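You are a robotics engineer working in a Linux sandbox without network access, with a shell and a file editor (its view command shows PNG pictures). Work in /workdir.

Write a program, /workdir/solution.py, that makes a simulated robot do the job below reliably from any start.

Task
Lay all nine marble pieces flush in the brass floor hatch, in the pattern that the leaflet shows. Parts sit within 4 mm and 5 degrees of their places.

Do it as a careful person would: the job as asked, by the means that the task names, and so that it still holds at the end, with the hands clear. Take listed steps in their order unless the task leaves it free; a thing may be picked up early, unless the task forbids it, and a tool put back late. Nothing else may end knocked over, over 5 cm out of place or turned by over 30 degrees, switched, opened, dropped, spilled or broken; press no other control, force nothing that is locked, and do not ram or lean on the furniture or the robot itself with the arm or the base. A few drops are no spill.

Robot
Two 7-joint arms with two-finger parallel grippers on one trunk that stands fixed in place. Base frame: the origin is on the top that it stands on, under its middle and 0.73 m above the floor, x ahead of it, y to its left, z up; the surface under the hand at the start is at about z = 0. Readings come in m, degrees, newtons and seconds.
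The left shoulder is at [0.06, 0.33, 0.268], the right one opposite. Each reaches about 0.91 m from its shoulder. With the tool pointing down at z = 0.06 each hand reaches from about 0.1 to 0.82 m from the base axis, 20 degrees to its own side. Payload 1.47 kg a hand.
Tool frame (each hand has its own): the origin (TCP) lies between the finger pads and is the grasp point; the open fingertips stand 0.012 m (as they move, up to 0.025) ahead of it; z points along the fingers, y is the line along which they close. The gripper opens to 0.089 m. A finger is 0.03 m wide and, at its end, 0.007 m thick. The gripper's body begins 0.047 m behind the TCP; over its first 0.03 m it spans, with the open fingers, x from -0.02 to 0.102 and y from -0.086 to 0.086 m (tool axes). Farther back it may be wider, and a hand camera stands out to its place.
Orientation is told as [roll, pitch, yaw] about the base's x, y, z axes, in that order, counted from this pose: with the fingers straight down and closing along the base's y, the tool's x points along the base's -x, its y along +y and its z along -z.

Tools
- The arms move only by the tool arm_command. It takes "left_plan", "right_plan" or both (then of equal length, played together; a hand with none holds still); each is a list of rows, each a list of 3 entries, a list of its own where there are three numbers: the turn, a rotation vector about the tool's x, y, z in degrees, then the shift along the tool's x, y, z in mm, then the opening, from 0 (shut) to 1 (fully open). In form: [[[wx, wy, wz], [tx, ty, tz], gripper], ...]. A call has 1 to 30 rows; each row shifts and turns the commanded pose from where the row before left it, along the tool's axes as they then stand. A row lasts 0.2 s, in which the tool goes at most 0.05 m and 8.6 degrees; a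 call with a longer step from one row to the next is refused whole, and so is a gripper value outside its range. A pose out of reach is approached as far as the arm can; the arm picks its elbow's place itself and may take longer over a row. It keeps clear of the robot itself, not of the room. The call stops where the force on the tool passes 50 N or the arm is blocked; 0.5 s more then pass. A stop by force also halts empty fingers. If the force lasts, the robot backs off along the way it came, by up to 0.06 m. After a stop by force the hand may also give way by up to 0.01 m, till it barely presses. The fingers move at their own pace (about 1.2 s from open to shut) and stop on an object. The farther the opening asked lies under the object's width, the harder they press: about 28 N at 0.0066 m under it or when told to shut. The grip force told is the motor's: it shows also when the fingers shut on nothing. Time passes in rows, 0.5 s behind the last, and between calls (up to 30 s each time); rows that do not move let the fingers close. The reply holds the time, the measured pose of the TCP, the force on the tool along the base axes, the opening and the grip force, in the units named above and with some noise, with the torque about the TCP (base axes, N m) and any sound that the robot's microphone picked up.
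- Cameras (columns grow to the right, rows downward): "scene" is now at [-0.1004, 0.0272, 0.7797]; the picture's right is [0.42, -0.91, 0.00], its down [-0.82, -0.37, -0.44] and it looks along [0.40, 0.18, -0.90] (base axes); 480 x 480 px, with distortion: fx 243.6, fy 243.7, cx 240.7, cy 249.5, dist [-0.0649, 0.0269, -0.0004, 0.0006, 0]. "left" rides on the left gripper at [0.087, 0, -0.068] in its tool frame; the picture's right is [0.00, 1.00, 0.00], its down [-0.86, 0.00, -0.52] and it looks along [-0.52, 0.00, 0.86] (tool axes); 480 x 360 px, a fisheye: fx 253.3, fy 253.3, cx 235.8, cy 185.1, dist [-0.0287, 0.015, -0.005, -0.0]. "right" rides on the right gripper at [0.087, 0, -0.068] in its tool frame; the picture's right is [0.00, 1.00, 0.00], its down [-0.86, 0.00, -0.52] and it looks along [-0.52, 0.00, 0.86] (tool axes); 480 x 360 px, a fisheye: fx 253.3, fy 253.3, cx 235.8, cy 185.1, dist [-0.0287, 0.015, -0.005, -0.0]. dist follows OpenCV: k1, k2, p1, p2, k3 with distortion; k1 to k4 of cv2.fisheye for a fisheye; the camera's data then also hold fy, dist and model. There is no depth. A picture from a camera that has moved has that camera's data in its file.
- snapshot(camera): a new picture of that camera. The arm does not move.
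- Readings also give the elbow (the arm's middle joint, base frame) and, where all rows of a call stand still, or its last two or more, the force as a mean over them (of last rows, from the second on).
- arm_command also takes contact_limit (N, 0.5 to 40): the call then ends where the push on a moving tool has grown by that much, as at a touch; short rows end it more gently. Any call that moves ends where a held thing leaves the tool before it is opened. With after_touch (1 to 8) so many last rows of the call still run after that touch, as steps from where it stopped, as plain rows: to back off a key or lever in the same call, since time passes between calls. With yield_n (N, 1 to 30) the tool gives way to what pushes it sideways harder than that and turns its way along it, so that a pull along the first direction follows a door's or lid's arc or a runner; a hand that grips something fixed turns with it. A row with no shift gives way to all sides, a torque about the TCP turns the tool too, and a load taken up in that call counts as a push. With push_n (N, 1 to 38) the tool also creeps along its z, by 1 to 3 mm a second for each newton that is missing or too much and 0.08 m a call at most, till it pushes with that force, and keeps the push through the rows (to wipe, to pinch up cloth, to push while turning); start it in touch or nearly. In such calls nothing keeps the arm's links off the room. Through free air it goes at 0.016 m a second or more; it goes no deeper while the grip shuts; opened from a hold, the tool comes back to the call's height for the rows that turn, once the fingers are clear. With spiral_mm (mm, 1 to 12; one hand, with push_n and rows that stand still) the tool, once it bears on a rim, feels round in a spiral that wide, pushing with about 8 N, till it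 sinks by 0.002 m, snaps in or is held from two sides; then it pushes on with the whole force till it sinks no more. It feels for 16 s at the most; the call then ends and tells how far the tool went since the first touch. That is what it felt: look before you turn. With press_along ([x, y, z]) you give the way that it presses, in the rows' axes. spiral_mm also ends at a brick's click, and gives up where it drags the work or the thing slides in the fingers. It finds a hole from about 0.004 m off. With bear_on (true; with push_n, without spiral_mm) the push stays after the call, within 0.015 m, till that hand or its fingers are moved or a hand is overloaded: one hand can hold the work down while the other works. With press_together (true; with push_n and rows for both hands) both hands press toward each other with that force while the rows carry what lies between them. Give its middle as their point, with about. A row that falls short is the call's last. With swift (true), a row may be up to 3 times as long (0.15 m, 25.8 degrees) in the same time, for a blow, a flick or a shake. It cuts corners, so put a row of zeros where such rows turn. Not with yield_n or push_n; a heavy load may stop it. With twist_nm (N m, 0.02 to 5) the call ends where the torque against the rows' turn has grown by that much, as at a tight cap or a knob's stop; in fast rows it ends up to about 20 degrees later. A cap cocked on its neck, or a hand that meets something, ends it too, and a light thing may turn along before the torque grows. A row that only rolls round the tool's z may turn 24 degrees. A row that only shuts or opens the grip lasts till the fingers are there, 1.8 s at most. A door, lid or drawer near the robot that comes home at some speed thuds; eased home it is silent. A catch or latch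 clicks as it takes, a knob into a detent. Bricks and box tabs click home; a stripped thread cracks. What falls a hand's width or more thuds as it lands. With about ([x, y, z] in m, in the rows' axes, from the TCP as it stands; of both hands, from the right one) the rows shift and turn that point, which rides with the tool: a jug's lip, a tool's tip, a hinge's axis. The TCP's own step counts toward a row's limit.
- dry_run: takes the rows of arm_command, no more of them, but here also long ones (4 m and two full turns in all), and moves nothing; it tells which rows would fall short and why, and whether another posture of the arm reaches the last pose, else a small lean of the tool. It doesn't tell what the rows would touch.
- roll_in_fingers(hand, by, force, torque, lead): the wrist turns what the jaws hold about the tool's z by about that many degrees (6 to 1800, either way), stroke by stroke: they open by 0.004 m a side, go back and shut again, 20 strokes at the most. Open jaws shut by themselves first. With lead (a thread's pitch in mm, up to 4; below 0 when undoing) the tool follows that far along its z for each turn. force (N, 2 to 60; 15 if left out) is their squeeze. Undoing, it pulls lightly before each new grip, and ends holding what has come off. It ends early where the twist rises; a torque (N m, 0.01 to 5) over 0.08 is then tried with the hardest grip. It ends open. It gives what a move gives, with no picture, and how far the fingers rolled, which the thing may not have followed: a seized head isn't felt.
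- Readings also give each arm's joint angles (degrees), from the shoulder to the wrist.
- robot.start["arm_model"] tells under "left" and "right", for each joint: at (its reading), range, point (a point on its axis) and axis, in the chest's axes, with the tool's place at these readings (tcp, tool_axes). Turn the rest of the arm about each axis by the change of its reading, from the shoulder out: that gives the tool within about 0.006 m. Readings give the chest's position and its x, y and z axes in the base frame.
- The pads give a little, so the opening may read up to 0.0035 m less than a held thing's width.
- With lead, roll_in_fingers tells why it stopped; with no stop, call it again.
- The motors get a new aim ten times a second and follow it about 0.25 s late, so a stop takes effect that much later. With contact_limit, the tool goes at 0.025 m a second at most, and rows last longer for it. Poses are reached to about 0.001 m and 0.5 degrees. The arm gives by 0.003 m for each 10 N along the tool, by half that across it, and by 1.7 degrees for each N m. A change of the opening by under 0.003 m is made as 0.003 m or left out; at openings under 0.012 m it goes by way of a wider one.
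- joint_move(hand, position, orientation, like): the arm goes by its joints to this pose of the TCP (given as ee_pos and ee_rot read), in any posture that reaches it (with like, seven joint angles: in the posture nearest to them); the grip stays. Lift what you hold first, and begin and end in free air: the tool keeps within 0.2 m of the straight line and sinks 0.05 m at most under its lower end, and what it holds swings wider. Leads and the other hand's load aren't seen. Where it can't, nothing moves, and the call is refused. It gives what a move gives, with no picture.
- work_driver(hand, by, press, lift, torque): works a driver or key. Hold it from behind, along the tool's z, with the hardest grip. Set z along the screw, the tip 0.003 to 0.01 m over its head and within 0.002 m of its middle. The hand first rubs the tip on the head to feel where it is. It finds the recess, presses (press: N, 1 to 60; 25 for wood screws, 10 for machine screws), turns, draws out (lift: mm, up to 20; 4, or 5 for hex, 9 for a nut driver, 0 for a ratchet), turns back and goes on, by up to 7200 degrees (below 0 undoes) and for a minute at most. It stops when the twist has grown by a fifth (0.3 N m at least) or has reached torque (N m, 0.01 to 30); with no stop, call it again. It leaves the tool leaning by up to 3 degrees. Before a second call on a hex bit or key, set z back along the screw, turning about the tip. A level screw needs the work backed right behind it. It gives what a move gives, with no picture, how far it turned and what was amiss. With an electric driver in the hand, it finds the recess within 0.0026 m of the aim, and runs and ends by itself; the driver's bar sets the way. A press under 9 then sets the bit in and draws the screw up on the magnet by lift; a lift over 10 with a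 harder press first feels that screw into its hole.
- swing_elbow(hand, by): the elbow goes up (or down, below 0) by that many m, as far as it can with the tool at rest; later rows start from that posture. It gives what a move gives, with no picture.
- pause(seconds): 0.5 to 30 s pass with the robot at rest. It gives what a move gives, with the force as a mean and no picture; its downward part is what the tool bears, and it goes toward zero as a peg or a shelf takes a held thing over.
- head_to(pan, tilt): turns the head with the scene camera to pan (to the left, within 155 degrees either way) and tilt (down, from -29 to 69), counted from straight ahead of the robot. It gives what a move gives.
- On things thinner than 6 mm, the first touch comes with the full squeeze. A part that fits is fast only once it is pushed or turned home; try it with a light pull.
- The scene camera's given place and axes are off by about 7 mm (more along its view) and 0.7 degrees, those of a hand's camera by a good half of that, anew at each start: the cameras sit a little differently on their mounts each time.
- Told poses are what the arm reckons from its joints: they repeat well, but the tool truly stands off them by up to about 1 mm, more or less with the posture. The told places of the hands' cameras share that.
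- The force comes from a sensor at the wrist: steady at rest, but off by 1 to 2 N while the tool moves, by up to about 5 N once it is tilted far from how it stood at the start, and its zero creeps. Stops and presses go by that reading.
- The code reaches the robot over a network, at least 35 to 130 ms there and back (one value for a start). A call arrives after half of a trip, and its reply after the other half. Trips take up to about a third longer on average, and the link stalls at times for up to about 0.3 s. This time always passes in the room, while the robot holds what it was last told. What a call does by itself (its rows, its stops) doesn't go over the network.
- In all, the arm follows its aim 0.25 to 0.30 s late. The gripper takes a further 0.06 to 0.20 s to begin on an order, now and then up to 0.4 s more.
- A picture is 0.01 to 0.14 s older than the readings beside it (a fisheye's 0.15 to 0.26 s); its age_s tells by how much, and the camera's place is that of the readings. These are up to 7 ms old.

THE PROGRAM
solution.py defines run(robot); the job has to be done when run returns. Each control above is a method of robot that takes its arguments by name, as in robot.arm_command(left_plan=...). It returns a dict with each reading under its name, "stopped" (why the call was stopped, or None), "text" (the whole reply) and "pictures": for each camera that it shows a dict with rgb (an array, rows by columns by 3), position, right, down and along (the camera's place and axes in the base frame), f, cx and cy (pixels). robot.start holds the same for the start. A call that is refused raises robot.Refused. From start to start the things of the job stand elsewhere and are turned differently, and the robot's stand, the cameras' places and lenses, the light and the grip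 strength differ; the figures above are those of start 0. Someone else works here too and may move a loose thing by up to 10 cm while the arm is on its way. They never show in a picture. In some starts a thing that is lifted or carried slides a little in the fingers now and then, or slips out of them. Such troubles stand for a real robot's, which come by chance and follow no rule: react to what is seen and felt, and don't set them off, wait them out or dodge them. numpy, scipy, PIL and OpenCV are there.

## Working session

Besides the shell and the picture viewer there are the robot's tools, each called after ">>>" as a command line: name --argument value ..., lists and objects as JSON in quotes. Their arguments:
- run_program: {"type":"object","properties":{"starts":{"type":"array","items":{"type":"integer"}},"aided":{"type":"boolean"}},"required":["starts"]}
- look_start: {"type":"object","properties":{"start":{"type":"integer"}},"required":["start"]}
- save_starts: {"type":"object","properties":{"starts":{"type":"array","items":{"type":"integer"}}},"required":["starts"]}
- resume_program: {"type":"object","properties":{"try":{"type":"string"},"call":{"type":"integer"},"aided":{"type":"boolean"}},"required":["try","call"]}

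Start 0 reads:
time_s: 0.0
left_ee_pos: [0.1763, 0.7135, 0.2488]
left_ee_rot: [0.0, 0.0, 0.1]
left_wrist_force: [0.0, 0.0, -0.2]
left_wrist_torque: [0.0, 0.0, 0.0]
left_gripper_width: 0.0888
left_grip_force: 0.0
left_joint angles: [-71.8, -14.0, -1.3, 128.1, -0.3, 65.9, 107.2]
left_elbow: [0.0531, 0.312, 0.5651]
right_ee_pos: [0.4513, -0.103, 0.2695]
right_ee_rot: [0.0, 0.0, 0.0]
right_wrist_force: [0.1, -0.1, 0.2]
right_wrist_torque: [0.02, 0.01, 0.0]
right_gripper_width: 0.0888
right_grip_force: 0.1
right_joint angles: [30.2, -4.7, -0.1, 115.3, 0.0, 69.4, -149.9]
right_elbow: [0.085, -0.3159, 0.564]
chest position: [-0.0, 0.0, 0.268]
chest axes: [[1.0, 0.0, 0.0], [0.0, 1.0, 0.0], [0.0, 0.0, 1.0]]
head pan, tilt: [24.5, 64.0]
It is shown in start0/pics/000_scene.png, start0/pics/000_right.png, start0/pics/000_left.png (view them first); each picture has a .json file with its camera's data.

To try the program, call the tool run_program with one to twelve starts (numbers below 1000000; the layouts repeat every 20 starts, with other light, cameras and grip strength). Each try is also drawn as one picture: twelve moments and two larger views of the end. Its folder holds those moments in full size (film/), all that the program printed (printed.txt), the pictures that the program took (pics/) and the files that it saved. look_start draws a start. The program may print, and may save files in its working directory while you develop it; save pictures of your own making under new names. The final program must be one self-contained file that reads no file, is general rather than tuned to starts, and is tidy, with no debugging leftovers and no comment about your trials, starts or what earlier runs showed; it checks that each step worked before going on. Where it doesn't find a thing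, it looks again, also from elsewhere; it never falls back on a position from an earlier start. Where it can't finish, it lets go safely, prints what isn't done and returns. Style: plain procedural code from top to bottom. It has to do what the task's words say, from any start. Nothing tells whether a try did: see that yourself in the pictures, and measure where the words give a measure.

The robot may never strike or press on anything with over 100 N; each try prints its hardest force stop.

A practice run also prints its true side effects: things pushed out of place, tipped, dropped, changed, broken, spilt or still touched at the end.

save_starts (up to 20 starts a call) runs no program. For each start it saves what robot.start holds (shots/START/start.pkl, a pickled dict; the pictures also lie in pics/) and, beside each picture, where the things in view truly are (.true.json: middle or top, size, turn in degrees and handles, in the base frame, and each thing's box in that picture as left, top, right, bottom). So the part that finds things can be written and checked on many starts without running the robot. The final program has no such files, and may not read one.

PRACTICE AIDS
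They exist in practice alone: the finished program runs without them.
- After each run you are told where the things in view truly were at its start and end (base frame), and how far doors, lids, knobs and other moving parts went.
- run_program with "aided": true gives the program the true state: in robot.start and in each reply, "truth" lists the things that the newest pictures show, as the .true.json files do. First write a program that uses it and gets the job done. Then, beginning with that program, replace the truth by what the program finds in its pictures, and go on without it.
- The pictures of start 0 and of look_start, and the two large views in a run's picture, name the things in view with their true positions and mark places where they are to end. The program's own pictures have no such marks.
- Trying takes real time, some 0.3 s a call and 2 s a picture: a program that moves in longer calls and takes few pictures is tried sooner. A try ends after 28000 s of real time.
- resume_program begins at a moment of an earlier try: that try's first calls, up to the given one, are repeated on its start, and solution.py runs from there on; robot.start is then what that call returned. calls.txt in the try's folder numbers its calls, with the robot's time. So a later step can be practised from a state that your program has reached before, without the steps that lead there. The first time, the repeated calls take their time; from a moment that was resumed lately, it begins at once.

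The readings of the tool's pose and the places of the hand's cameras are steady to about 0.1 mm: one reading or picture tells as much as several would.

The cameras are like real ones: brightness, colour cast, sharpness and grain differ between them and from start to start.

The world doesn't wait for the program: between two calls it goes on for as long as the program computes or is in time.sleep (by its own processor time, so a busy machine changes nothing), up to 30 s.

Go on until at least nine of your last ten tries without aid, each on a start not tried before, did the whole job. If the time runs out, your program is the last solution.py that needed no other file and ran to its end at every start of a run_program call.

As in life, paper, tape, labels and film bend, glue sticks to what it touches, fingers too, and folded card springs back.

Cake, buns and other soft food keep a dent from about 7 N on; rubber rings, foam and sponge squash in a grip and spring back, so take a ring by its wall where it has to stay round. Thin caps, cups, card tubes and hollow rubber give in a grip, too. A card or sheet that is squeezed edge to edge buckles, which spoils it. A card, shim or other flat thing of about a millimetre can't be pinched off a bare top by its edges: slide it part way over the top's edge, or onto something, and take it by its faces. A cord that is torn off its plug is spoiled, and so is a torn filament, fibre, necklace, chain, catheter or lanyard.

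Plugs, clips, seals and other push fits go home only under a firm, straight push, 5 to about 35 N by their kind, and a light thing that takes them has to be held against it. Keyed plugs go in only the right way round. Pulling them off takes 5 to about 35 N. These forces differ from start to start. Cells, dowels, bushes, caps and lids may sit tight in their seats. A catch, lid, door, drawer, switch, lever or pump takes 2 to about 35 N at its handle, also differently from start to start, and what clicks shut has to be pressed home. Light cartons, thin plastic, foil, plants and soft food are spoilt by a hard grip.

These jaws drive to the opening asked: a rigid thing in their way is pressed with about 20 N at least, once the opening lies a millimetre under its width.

```bash
cd /workdir; ls -laR . | head -60; cat start0/pics/*.json; nproc; free -g; python3 -c "import cv2, scipy, numpy; print(cv2.__version__, scipy.__version__, numpy.__version__)"
```

```text
.:
total 16
drwxr-xr-x  4 agent agent 4096 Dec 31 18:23 .
drwxr-xr-x 22 root  root  4096 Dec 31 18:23 ..
drwxr-xr-x  2 agent agent 4096 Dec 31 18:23 pics
drwxr-xr-x  3 agent agent 4096 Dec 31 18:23 start0

./pics:
total 8
drwxr-xr-x 2 agent agent 4096 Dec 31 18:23 .
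drwxr-xr-x 4 agent agent 4096 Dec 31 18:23 ..

./start0:
total 12
drwxr-xr-x 3 agent agent 4096 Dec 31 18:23 .
drwxr-xr-x 4 agent agent 4096 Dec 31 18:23 ..
drwxr-xr-x 2 agent agent 4096 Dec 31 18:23 pics

./start0/pics:
total 784
drwxr-xr-x 2 agent agent   4096 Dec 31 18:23 .
drwxr-xr-x 3 agent agent   4096 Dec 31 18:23 ..
-rw-r--r-- 1 agent agent    269 Jan  1  1970 000_left.json
-rw-r--r-- 1 agent agent 249968 Jan  1  1970 000_left.png
-rw-r--r-- 1 agent agent    268 Jan  1  1970 000_right.json
-rw-r--r-- 1 agent agent 209448 Jan  1  1970 000_right.png
-rw-r--r-- 1 agent agent    277 Jan  1  1970 000_scene.json
-rw-r--r-- 1 agent agent 312364 Jan  1  1970 000_scene.png
{"position": [0.0901, 0.7135, 0.3167], "right": [-0.0005, 1.0, -0.001], "down": [0.8562, 0.0009, 0.5166], "along": [0.5166, -0.0007, -0.8562], "f": 253.3, "cx": 235.8, "cy": 185.1, "fy": 253.3, "dist": [-0.0287, 0.015, -0.005, -0.0], "model": "fisheye", "age_s": 0.209}{"position": [0.364, -0.1029, 0.3371], "right": [0.0005, 1.0, -0.0011], "down": [0.8563, 0.0002, 0.5165], "along": [0.5165, -0.0012, -0.8563], "f": 253.3, "cx": 235.8, "cy": 185.1, "fy": 253.3, "dist": [-0.0287, 0.015, -0.005, -0.0], "model": "fisheye", "age_s": 0.22}{"position": [-0.1004, 0.0272, 0.7797], "right": [0.4152, -0.9097, 0.0], "down": [-0.8176, -0.3732, -0.4385], "along": [0.3989, 0.1821, -0.8987], "f": 243.6, "cx": 240.7, "cy": 249.5, "fy": 243.7, "dist": [-0.0649, 0.0269, -0.0004, 0.0006, 0], "model": "radial", "age_s": 0.04}2
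               total        used        free      shared  buff/cache   available
Mem:               3           0           3           0           0           3
Swap:              0           0           0
4.12.0 1.16.1 2.3.5
```

View /workdir/start0/pics/000_scene.png

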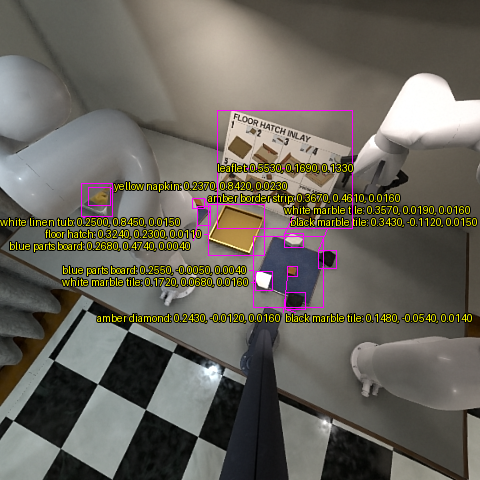

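View /workdir/start0/pics/000_right.png

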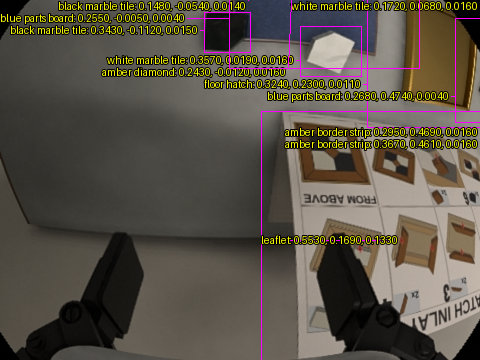

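View /workdir/start0/pics/000_left.png

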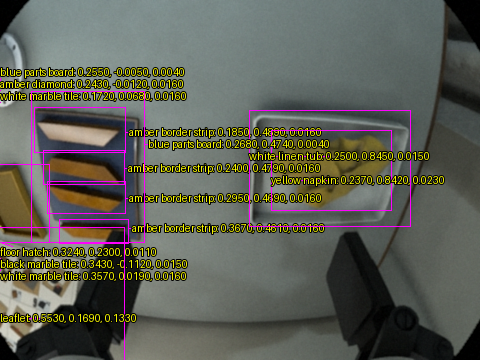

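>>> save_starts --starts '[0,1,2,3,4,5,6,7,8,9,10,11,12,13,14,15,16,17,18,19]'

```text
shots/0: start.pkl, pics/000_scene.true.json, pics/000_right.true.json, pics/000_left.true.json
shots/1: start.pkl, pics/000_scene.true.json, pics/000_right.true.json, pics/000_left.true.json
shots/2: start.pkl, pics/000_scene.true.json, pics/000_right.true.json, pics/000_left.true.json
shots/3: start.pkl, pics/000_scene.true.json, pics/000_right.true.json, pics/000_left.true.json
shots/4: start.pkl, pics/000_scene.true.json, pics/000_right.true.json, pics/000_left.true.json
shots/5: start.pkl, pics/000_scene.true.json, pics/000_right.true.json, pics/000_left.true.json
shots/6: start.pkl, pics/000_scene.true.json, pics/000_right.true.json, pics/000_left.true.json
shots/7: start.pkl, pics/000_scene.true.json, pics/000_right.true.json, pics/000_left.true.json
shots/8: start.pkl, pics/000_scene.true.json, pics/000_right.true.json, pics/000_left.true.json
shots/9: start.pkl, pics/000_scene.true.json, pics/000_right.true.json, pics/000_left.true.json
shots/10: start.pkl, pics/000_scene.true.json, pics/000_right.true.json, pics/000_left.true.json
shots/11: start.pkl, pics/000_scene.true.json, pics/000_right.true.json, pics/000_left.true.json
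shots/12: start.pkl, pics/000_scene.true.json, pics/000_right.true.json, pics/000_left.true.json
shots/13: start.pkl, pics/000_scene.true.json, pics/000_right.true.json, pics/000_left.true.json
shots/14: start.pkl, pics/000_scene.true.json, pics/000_right.true.json, pics/000_left.true.json
shots/15: start.pkl, pics/000_scene.true.json, pics/000_right.true.json, pics/000_left.true.json
shots/16: start.pkl, pics/000_scene.true.json, pics/000_right.true.json, pics/000_left.true.json
shots/17: start.pkl, pics/000_scene.true.json, pics/000_right.true.json, pics/000_left.true.json
shots/18: start.pkl, pics/000_scene.true.json, pics/000_right.true.json, pics/000_left.true.json
shots/19: start.pkl, pics/000_scene.true.json, pics/000_right.true.json, pics/000_left.true.json
```

```bash
cd /workdir; ls -R shots/0; python3 -c "
import json,pickle
for c in ['scene','left','right']:
    d=json.load(open(f'shots/0/pics/000_{c}.true.json'))
    print(c); 
    if isinstance(d,list):
        for x in d: print(' ',x)
    else: print(d)
s=pickle.load(open('shots/0/start.pkl','rb'))
for k,v in s.items():
    if k=='pictures':
        for c,p in v.items(): print(c,{a:(b if a!='rgb' else b.shape) for a,b in p.items()})
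    else: print(k,v)
"
```

```text
shots/0:
pics
start.pkl

shots/0/pics:
000_left.json
000_left.png
000_left.true.json
000_right.json
000_right.png
000_right.true.json
000_scene.json
000_scene.png
000_scene.true.json
scene
{'time_s': 0.0, 'things': [{'name': 'floor hatch', 'centre': [0.324, 0.23, 0.011], 'size': [0.162, 0.162, 0.022], 'yaw': -178.0, 'tilt': 0, 'foot_top_z': [0.0, 0.022], 'box': [208, 204, 264, 255]}, {'name': 'amber border strip', 'centre': [0.185, 0.489, 0.016], 'size': [0.149, 0.024, 0.016], 'yaw': -101.0, 'tilt': 0, 'foot_top_z': [0.008, 0.024]}, {'name': 'white marble tile', 'centre': [0.172, 0.068, 0.016], 'size': [0.049, 0.049, 0.016], 'yaw': -86.0, 'tilt': 0, 'foot_top_z': [0.008, 0.024], 'box': [255, 271, 272, 290]}, {'name': 'amber border strip', 'centre': [0.24, 0.479, 0.016], 'size': [0.149, 0.024, 0.016], 'yaw': 79.0, 'tilt': 0, 'foot_top_z': [0.008, 0.024]}, {'name': 'black marble tile', 'centre': [0.343, -0.112, 0.015], 'size': [0.049, 0.049, 0.016], 'yaw': 175.0, 'tilt': 15, 'foot_top_z': [0.0, 0.029], 'box': [318, 250, 336, 268]}, {'name': 'amber border strip', 'centre': [0.295, 0.469, 0.016], 'size': [0.149, 0.024, 0.016], 'yaw': -101.0, 'tilt': 0, 'foot_top_z': [0.008, 0.024]}, {'name': 'white marble tile', 'centre': [0.357, 0.019, 0.016], 'size': [0.049, 0.049, 0.016], 'yaw': -15.0, 'tilt': 16, 'foot_top_z': [0.0, 0.032], 'box': [284, 233, 303, 247]}, {'name': 'amber border strip', 'centre': [0.367, 0.461, 0.016], 'size': [0.149, 0.024, 0.016], 'yaw': -88.0, 'tilt': 0, 'foot_top_z': [0.008, 0.024], 'box': [192, 198, 204, 208]}, {'name': 'black marble tile', 'centre': [0.148, -0.054, 0.014], 'size': [0.049, 0.049, 0.016], 'yaw': 2.0, 'tilt': 16, 'foot_top_z': [0.0, 0.029], 'box': [285, 292, 305, 309]}, {'name': 'amber diamond', 'centre':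 [0.243, -0.012, 0.016], 'size': [0.026, 0.026, 0.016], 'yaw': 94.0, 'tilt': 0, 'foot_top_z': [0.008, 0.024], 'box': [287, 266, 297, 276]}, {'name': 'yellow napkin', 'centre': [0.237, 0.842, 0.023], 'corners': [[0.258, 0.911, 0.026], [0.209, 0.929, 0.027], [0.223, 0.763, 0.02], [0.299, 0.805, 0.009]], 'top_z': 0.053, 'own_corners': [[0.224, 0.852, 0.007], [0.273, 0.777, 0.005], [0.242, 0.806, 0.046], [0.25, 0.894, 0.005]], 'lies_open': 0.15, 'box': [88, 187, 110, 205]}, {'name': 'white linen tub', 'centre': [0.25, 0.845, 0.015], 'size': [0.22, 0.16, 0.03], 'yaw': -90.0, 'tilt': 0, 'foot_top_z': [0.0, 0.03], 'box': [81, 183, 112, 216]}, {'name': 'leaflet', 'centre': [0.553, 0.169, 0.133], 'size': [0.42, 0.193, 0.265], 'yaw': -92.0, 'tilt': 0, 'foot_top_z': [0.0, 0.265], 'box': [217, 110, 352, 228]}, {'name': 'blue parts board', 'centre': [0.255, -0.005, 0.004], 'size': [0.2, 0.2, 0.008], 'yaw': -90.0, 'tilt': 0, 'foot_top_z': [0.0, 0.008], 'box': [253, 236, 323, 307]}, {'name': 'blue parts board', 'centre': [0.268, 0.474, 0.004], 'size': [0.19, 0.22, 0.008], 'yaw': -101.0, 'tilt': 0, 'foot_top_z': [0.0, 0.008], 'box': [197, 206, 210, 225]}]}
left
{'time_s': 0.0, 'things': [{'name': 'floor hatch', 'centre': [0.324, 0.23, 0.011], 'size': [0.162, 0.162, 0.022], 'yaw': -178.0, 'tilt': 0, 'foot_top_z': [0.0, 0.022], 'box': [-25, 164, 49, 242]}, {'name': 'amber border strip', 'centre': [0.185, 0.489, 0.016], 'size': [0.149, 0.024, 0.016], 'yaw': -101.0, 'tilt': 0, 'foot_top_z': [0.008, 0.024], 'box': [34, 107, 125, 152]}, {'name': 'white marble tile', 'centre': [0.172, 0.068, 0.016], 'size': [0.049, 0.049, 0.016], 'yaw': -86.0, 'tilt': 0, 'foot_top_z': [0.008, 0.024], 'box': [-44, 138, -36, 157]}, {'name': 'amber border strip', 'centre': [0.24, 0.479, 0.016], 'size': [0.149, 0.024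, 0.016], 'yaw': 79.0, 'tilt': 0, 'foot_top_z': [0.008, 0.024], 'box': [43, 150, 124, 184]}, {'name': 'black marble tile', 'centre': [0.343, -0.112, 0.015], 'size': [0.049, 0.049, 0.016], 'yaw': 175.0, 'tilt': 15, 'foot_top_z': [0.0, 0.029], 'box': [-45, 201, -41, 214]}, {'name': 'amber border strip', 'centre': [0.295, 0.469, 0.016], 'size': [0.149, 0.024, 0.016], 'yaw': -101.0, 'tilt': 0, 'foot_top_z': [0.008, 0.024], 'box': [47, 181, 125, 213]}, {'name': 'white marble tile', 'centre': [0.357, 0.019, 0.016], 'size': [0.049, 0.049, 0.016], 'yaw': -15.0, 'tilt': 16, 'foot_top_z': [0.0, 0.032], 'box': [-35, 203, -17, 222]}, {'name': 'amber border strip', 'centre': [0.367, 0.461, 0.016], 'size': [0.149, 0.024, 0.016], 'yaw': -88.0, 'tilt': 0, 'foot_top_z': [0.008, 0.024], 'box': [59, 219, 128, 243]}, {'name': 'black marble tile', 'centre': [0.148, -0.054, 0.014], 'size': [0.049, 0.049, 0.016], 'yaw': 2.0, 'tilt': 16, 'foot_top_z': [0.0, 0.029]}, {'name': 'amber diamond', 'centre': [0.243, -0.012, 0.016], 'size': [0.026, 0.026, 0.016], 'yaw': 94.0, 'tilt': 0, 'foot_top_z': [0.008, 0.024], 'box': [-45, 173, -43, 179]}, {'name': 'yellow napkin', 'centre': [0.237, 0.842, 0.023], 'corners': [[0.258, 0.911, 0.026], [0.209, 0.929, 0.027], [0.223, 0.763, 0.02], [0.299, 0.805, 0.009]], 'top_z': 0.053, 'own_corners': [[0.224, 0.852, 0.007], [0.273, 0.777, 0.005], [0.242, 0.806, 0.046], [0.25, 0.894, 0.005]], 'lies_open': 0.15, 'box': [271, 130, 391, 210]}, {'name': 'white linen tub', 'centre': [0.25, 0.845, 0.015], 'size': [0.22, 0.16, 0.03], 'yaw': -90.0, 'tilt': 0, 'foot_top_z': [0.0, 0.03], 'box': [249, 110, 410, 226]}, {'name': 'leaflet', 'centre': [0.553, 0.169, 0.133], 'size': [0.42, 0.193, 0.265], 'yaw': -92.0, 'tilt': 0, 'foot_top_z': [0.0, 0.265], 'box': [-43, 227, 124, 406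]}, {'name': 'blue parts board', 'centre': [0.255, -0.005, 0.004], 'size': [0.2, 0.2, 0.008], 'yaw': -90.0, 'tilt': 0, 'foot_top_z': [0.0, 0.008], 'box': [-44, 127, -9, 211]}, {'name': 'blue parts board', 'centre': [0.268, 0.474, 0.004], 'size': [0.19, 0.22, 0.008], 'yaw': -101.0, 'tilt': 0, 'foot_top_z': [0.0, 0.008], 'box': [31, 91, 144, 242]}]}
right
{'time_s': 0.0, 'things': [{'name': 'floor hatch', 'centre': [0.324, 0.23, 0.011], 'size': [0.162, 0.162, 0.022], 'yaw': -178.0, 'tilt': 0, 'foot_top_z': [0.0, 0.022], 'box': [367, -25, 505, 127]}, {'name': 'amber border strip', 'centre': [0.185, 0.489, 0.016], 'size': [0.149, 0.024, 0.016], 'yaw': -101.0, 'tilt': 0, 'foot_top_z': [0.008, 0.024]}, {'name': 'white marble tile', 'centre': [0.172, 0.068, 0.016], 'size': [0.049, 0.049, 0.016], 'yaw': -86.0, 'tilt': 0, 'foot_top_z': [0.008, 0.024], 'box': [330, -85, 397, -36]}, {'name': 'amber border strip', 'centre': [0.24, 0.479, 0.016], 'size': [0.149, 0.024, 0.016], 'yaw': 79.0, 'tilt': 0, 'foot_top_z': [0.008, 0.024]}, {'name': 'black marble tile', 'centre': [0.343, -0.112, 0.015], 'size': [0.049, 0.049, 0.016], 'yaw': 175.0, 'tilt': 15, 'foot_top_z': [0.0, 0.029], 'box': [204, 12, 250, 52]}, {'name': 'amber border strip', 'centre': [0.295, 0.469, 0.016], 'size': [0.149, 0.024, 0.016], 'yaw': -101.0, 'tilt': 0, 'foot_top_z': [0.008, 0.024], 'box': [493, 54, 501, 74]}, {'name': 'white marble tile', 'centre': [0.357, 0.019, 0.016], 'size': [0.049, 0.049, 0.016], 'yaw': -15.0, 'tilt': 16, 'foot_top_z': [0.0, 0.032], 'box': [300, 26, 361, 76]}, {'name': 'amber border strip', 'centre': [0.367, 0.461, 0.016], 'size': [0.149, 0.024, 0.016], 'yaw': -88.0, 'tilt': 0, 'foot_top_z': [0.008, 0.024], 'box': [487, 93, 511, 117]}, {'name': 'black marble tile', 'centre': [0.148, -0.054,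 0.014], 'size': [0.049, 0.049, 0.016], 'yaw': 2.0, 'tilt': 16, 'foot_top_z': [0.0, 0.029], 'box': [252, -95, 299, -77]}, {'name': 'amber diamond', 'centre': [0.243, -0.012, 0.016], 'size': [0.026, 0.026, 0.016], 'yaw': 94.0, 'tilt': 0, 'foot_top_z': [0.008, 0.024], 'box': [292, -48, 325, -21]}, {'name': 'yellow napkin', 'centre': [0.237, 0.842, 0.023], 'corners': [[0.258, 0.911, 0.026], [0.209, 0.929, 0.027], [0.223, 0.763, 0.02], [0.299, 0.805, 0.009]], 'top_z': 0.053, 'own_corners': [[0.224, 0.852, 0.007], [0.273, 0.777, 0.005], [0.242, 0.806, 0.046], [0.25, 0.894, 0.005]], 'lies_open': 0.15}, {'name': 'white linen tub', 'centre': [0.25, 0.845, 0.015], 'size': [0.22, 0.16, 0.03], 'yaw': -90.0, 'tilt': 0, 'foot_top_z': [0.0, 0.03]}, {'name': 'leaflet', 'centre': [0.553, 0.169, 0.133], 'size': [0.42, 0.193, 0.265], 'yaw': -92.0, 'tilt': 0, 'foot_top_z': [0.0, 0.265], 'box': [261, 111, 515, 371]}, {'name': 'blue parts board', 'centre': [0.255, -0.005, 0.004], 'size': [0.2, 0.2, 0.008], 'yaw': -90.0, 'tilt': 0, 'foot_top_z': [0.0, 0.008], 'box': [229, -89, 419, 68]}, {'name': 'blue parts board', 'centre': [0.268, 0.474, 0.004], 'size': [0.19, 0.22, 0.008], 'yaw': -101.0, 'tilt': 0, 'foot_top_z': [0.0, 0.008], 'box': [455, 18, 512, 122]}]}
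stopped None
text time_s: 0.0
left_ee_pos: [0.1763, 0.7135, 0.2488]
left_ee_rot: [0.0, 0.0, 0.1]
left_wrist_force: [0.0, 0.0, -0.2]
left_wrist_torque: [0.0, 0.0, 0.0]
left_gripper_width: 0.0888
left_grip_force: 0.0
left_joint angles: [-71.8, -14.0, -1.3, 128.1, -0.3, 65.9, 107.2]
left_elbow: [0.0531, 0.312, 0.5651]
right_ee_pos: [0.4513, -0.103, 0.2695]
right_ee_rot: [0.0, 0.0, 0.0]
right_wrist_force: [0.1, -0.1, 0.2]
right_wrist_torque: [0.02, 0.01, 0.0]
right_gripper_width: 0.0888
right_grip_force: 0.1
right_joint angles: [30.2, -4.7, -0.1, 115.3, 0.0, 69.4, -149.9]
right_elbow: [0.085, -0.3159, 0.564]
chest position: [-0.0, 0.0, 0.268]
chest axes: [[1.0, 0.0, 0.0], [0.0, 1.0, 0.0], [0.0, 0.0, 1.0]]
head pan, tilt: [24.5, 64.0]
time_s 0.0
left_ee_pos [0.1763, 0.7135, 0.2488]
left_ee_rot [0.0, 0.0, 0.1]
left_wrist_force [0.0, 0.0, -0.2]
left_wrist_torque [0.0, 0.0, 0.0]
left_gripper_width 0.0888
left_grip_force 0.0
left_joint angles [-71.8, -14.0, -1.3, 128.1, -0.3, 65.9, 107.2]
left_elbow [0.0531, 0.312, 0.5651]
right_ee_pos [0.4513, -0.103, 0.2695]
right_ee_rot [0.0, 0.0, 0.0]
right_wrist_force [0.1, -0.1, 0.2]
right_wrist_torque [0.02, 0.01, 0.0]
right_gripper_width 0.0888
right_grip_force 0.1
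right_joint angles [30.2, -4.7, -0.1, 115.3, 0.0, 69.4, -149.9]
right_elbow [0.085, -0.3159, 0.564]
chest position [-0.0, 0.0, 0.268]
chest axes [[1.0, 0.0, 0.0], [0.0, 1.0, 0.0], [0.0, 0.0, 1.0]]
head pan, tilt [24.5, 64.0]
scene {'position': array([-0.1004,  0.0272,  0.7797]), 'right': array([ 0.4152, -0.9097,  0.    ]), 'down': array([-0.8176, -0.3732, -0.4385]), 'along': array([ 0.3989,  0.1821, -0.8987]), 'f': 243.6, 'cx': 240.7, 'cy': 249.5, 'fy': 243.7, 'dist': array([-0.0649,  0.0269, -0.0004,  0.0006,  0.    ]), 'model': 'radial', 'age_s': 0.04, 'rgb': (480, 480, 3)}
right {'position': array([ 0.364 , -0.1029,  0.3371]), 'right': array([ 5.0e-04,  1.0e+00, -1.1e-03]), 'down': array([8.563e-01, 2.000e-04, 5.165e-01]), 'along': array([ 0.5165, -0.0012, -0.8563]), 'f': 253.3, 'cx': 235.8, 'cy': 185.1, 'fy': 253.3, 'dist': array([-0.0287,  0.015 , -0.005 , -0.    ]), 'model': 'fisheye', 'age_s': 0.22, 'rgb': (360, 480, 3)}
left {'position': array([0.0901, 0.7135, 0.3167]), 'right': array([-5.e-04,  1.e+00, -1.e-03]), 'down': array([0.8562, 0.0009, 0.5166]), 'along': array([ 5.166e-01, -7.000e-04, -8.562e-01]), 'f': 253.3, 'cx': 235.8, 'cy': 185.1, 'fy': 253.3, 'dist': array([-0.0287,  0.015 , -0.005 , -0.    ]), 'model': 'fisheye', 'age_s': 0.209, 'rgb': (360, 480, 3)}
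arm_model {'left': {'at': [-71.79, -13.96, -1.25, 128.08, -0.3, 65.87, 107.19], 'range': [[-175.0, 175.0], [-116.0, 118.0], [-175.0, 175.0], [-3.0, 181.0], [-175.0, 175.0], [-95.0, 178.0], [-175.0, 175.0]], 'point': [[0.06, 0.33, 0.0], [0.06, 0.33, 0.0], [0.0379, 0.2628, 0.2844], [0.0527, 0.3116, 0.297], [0.1537, 0.6407, 0.2278], [0.1537, 0.6407, 0.2278], [0.1761, 0.7134, 0.1308]], 'axis': [[0.0, 0.0, -1.0], [-0.9499, 0.3125, 0.0], [0.0754, 0.2292, -0.9705], [-0.9563, 0.2922, -0.0053], [-0.2688, -0.8722, 0.4086], [-0.9557, 0.2943, -0.0005], [-0.0005, -0.0001, 1.0]], 'slides': [False, False, False, False, False, False, False], 'tcp': [0.1762, 0.7134, -0.0189], 'tool_axes': [[-1.0, -0.0013, -0.0005], [-0.0013, 1.0, 0.0001], [0.0005, 0.0001, -1.0]]}, 'right': {'at': [30.21, -4.69, -0.07, 115.31, -0.01, 69.35, -149.88], 'range': [[-175.0, 175.0], [-116.0, 118.0], [-175.0, 175.0], [-3.0, 181.0], [-175.0, 175.0], [-95.0, 178.0], [-175.0, 175.0]], 'point': [[0.06, -0.33, 0.0], [0.06, -0.33, 0.0], [0.0393, -0.3421, 0.2921], [0.0845, -0.3158, 0.2963], [0.3854, -0.1411, 0.2483], [0.3854, -0.1411, 0.2483], [0.4511, -0.1029, 0.1513]], 'axis': [[0.0, 0.0, 1.0], [-0.5032, 0.8642, 0.0], [-0.0707, -0.0412, 0.9967], [-0.5021, 0.8648, 0.0001], [0.8094, 0.47, -0.3521], [-0.5021, 0.8648, -0.0001], [0.0005, 0.0002, -1.0]], 'slides': [False, False, False, False, False, False, False], 'tcp': [0.4512, -0.1029, 0.0015], 'tool_axes': [[-1.0, -0.0003, -0.0005], [-0.0003, 1.0, 0.0002], [0.0005, 0.0002, -1.0]]}}
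```

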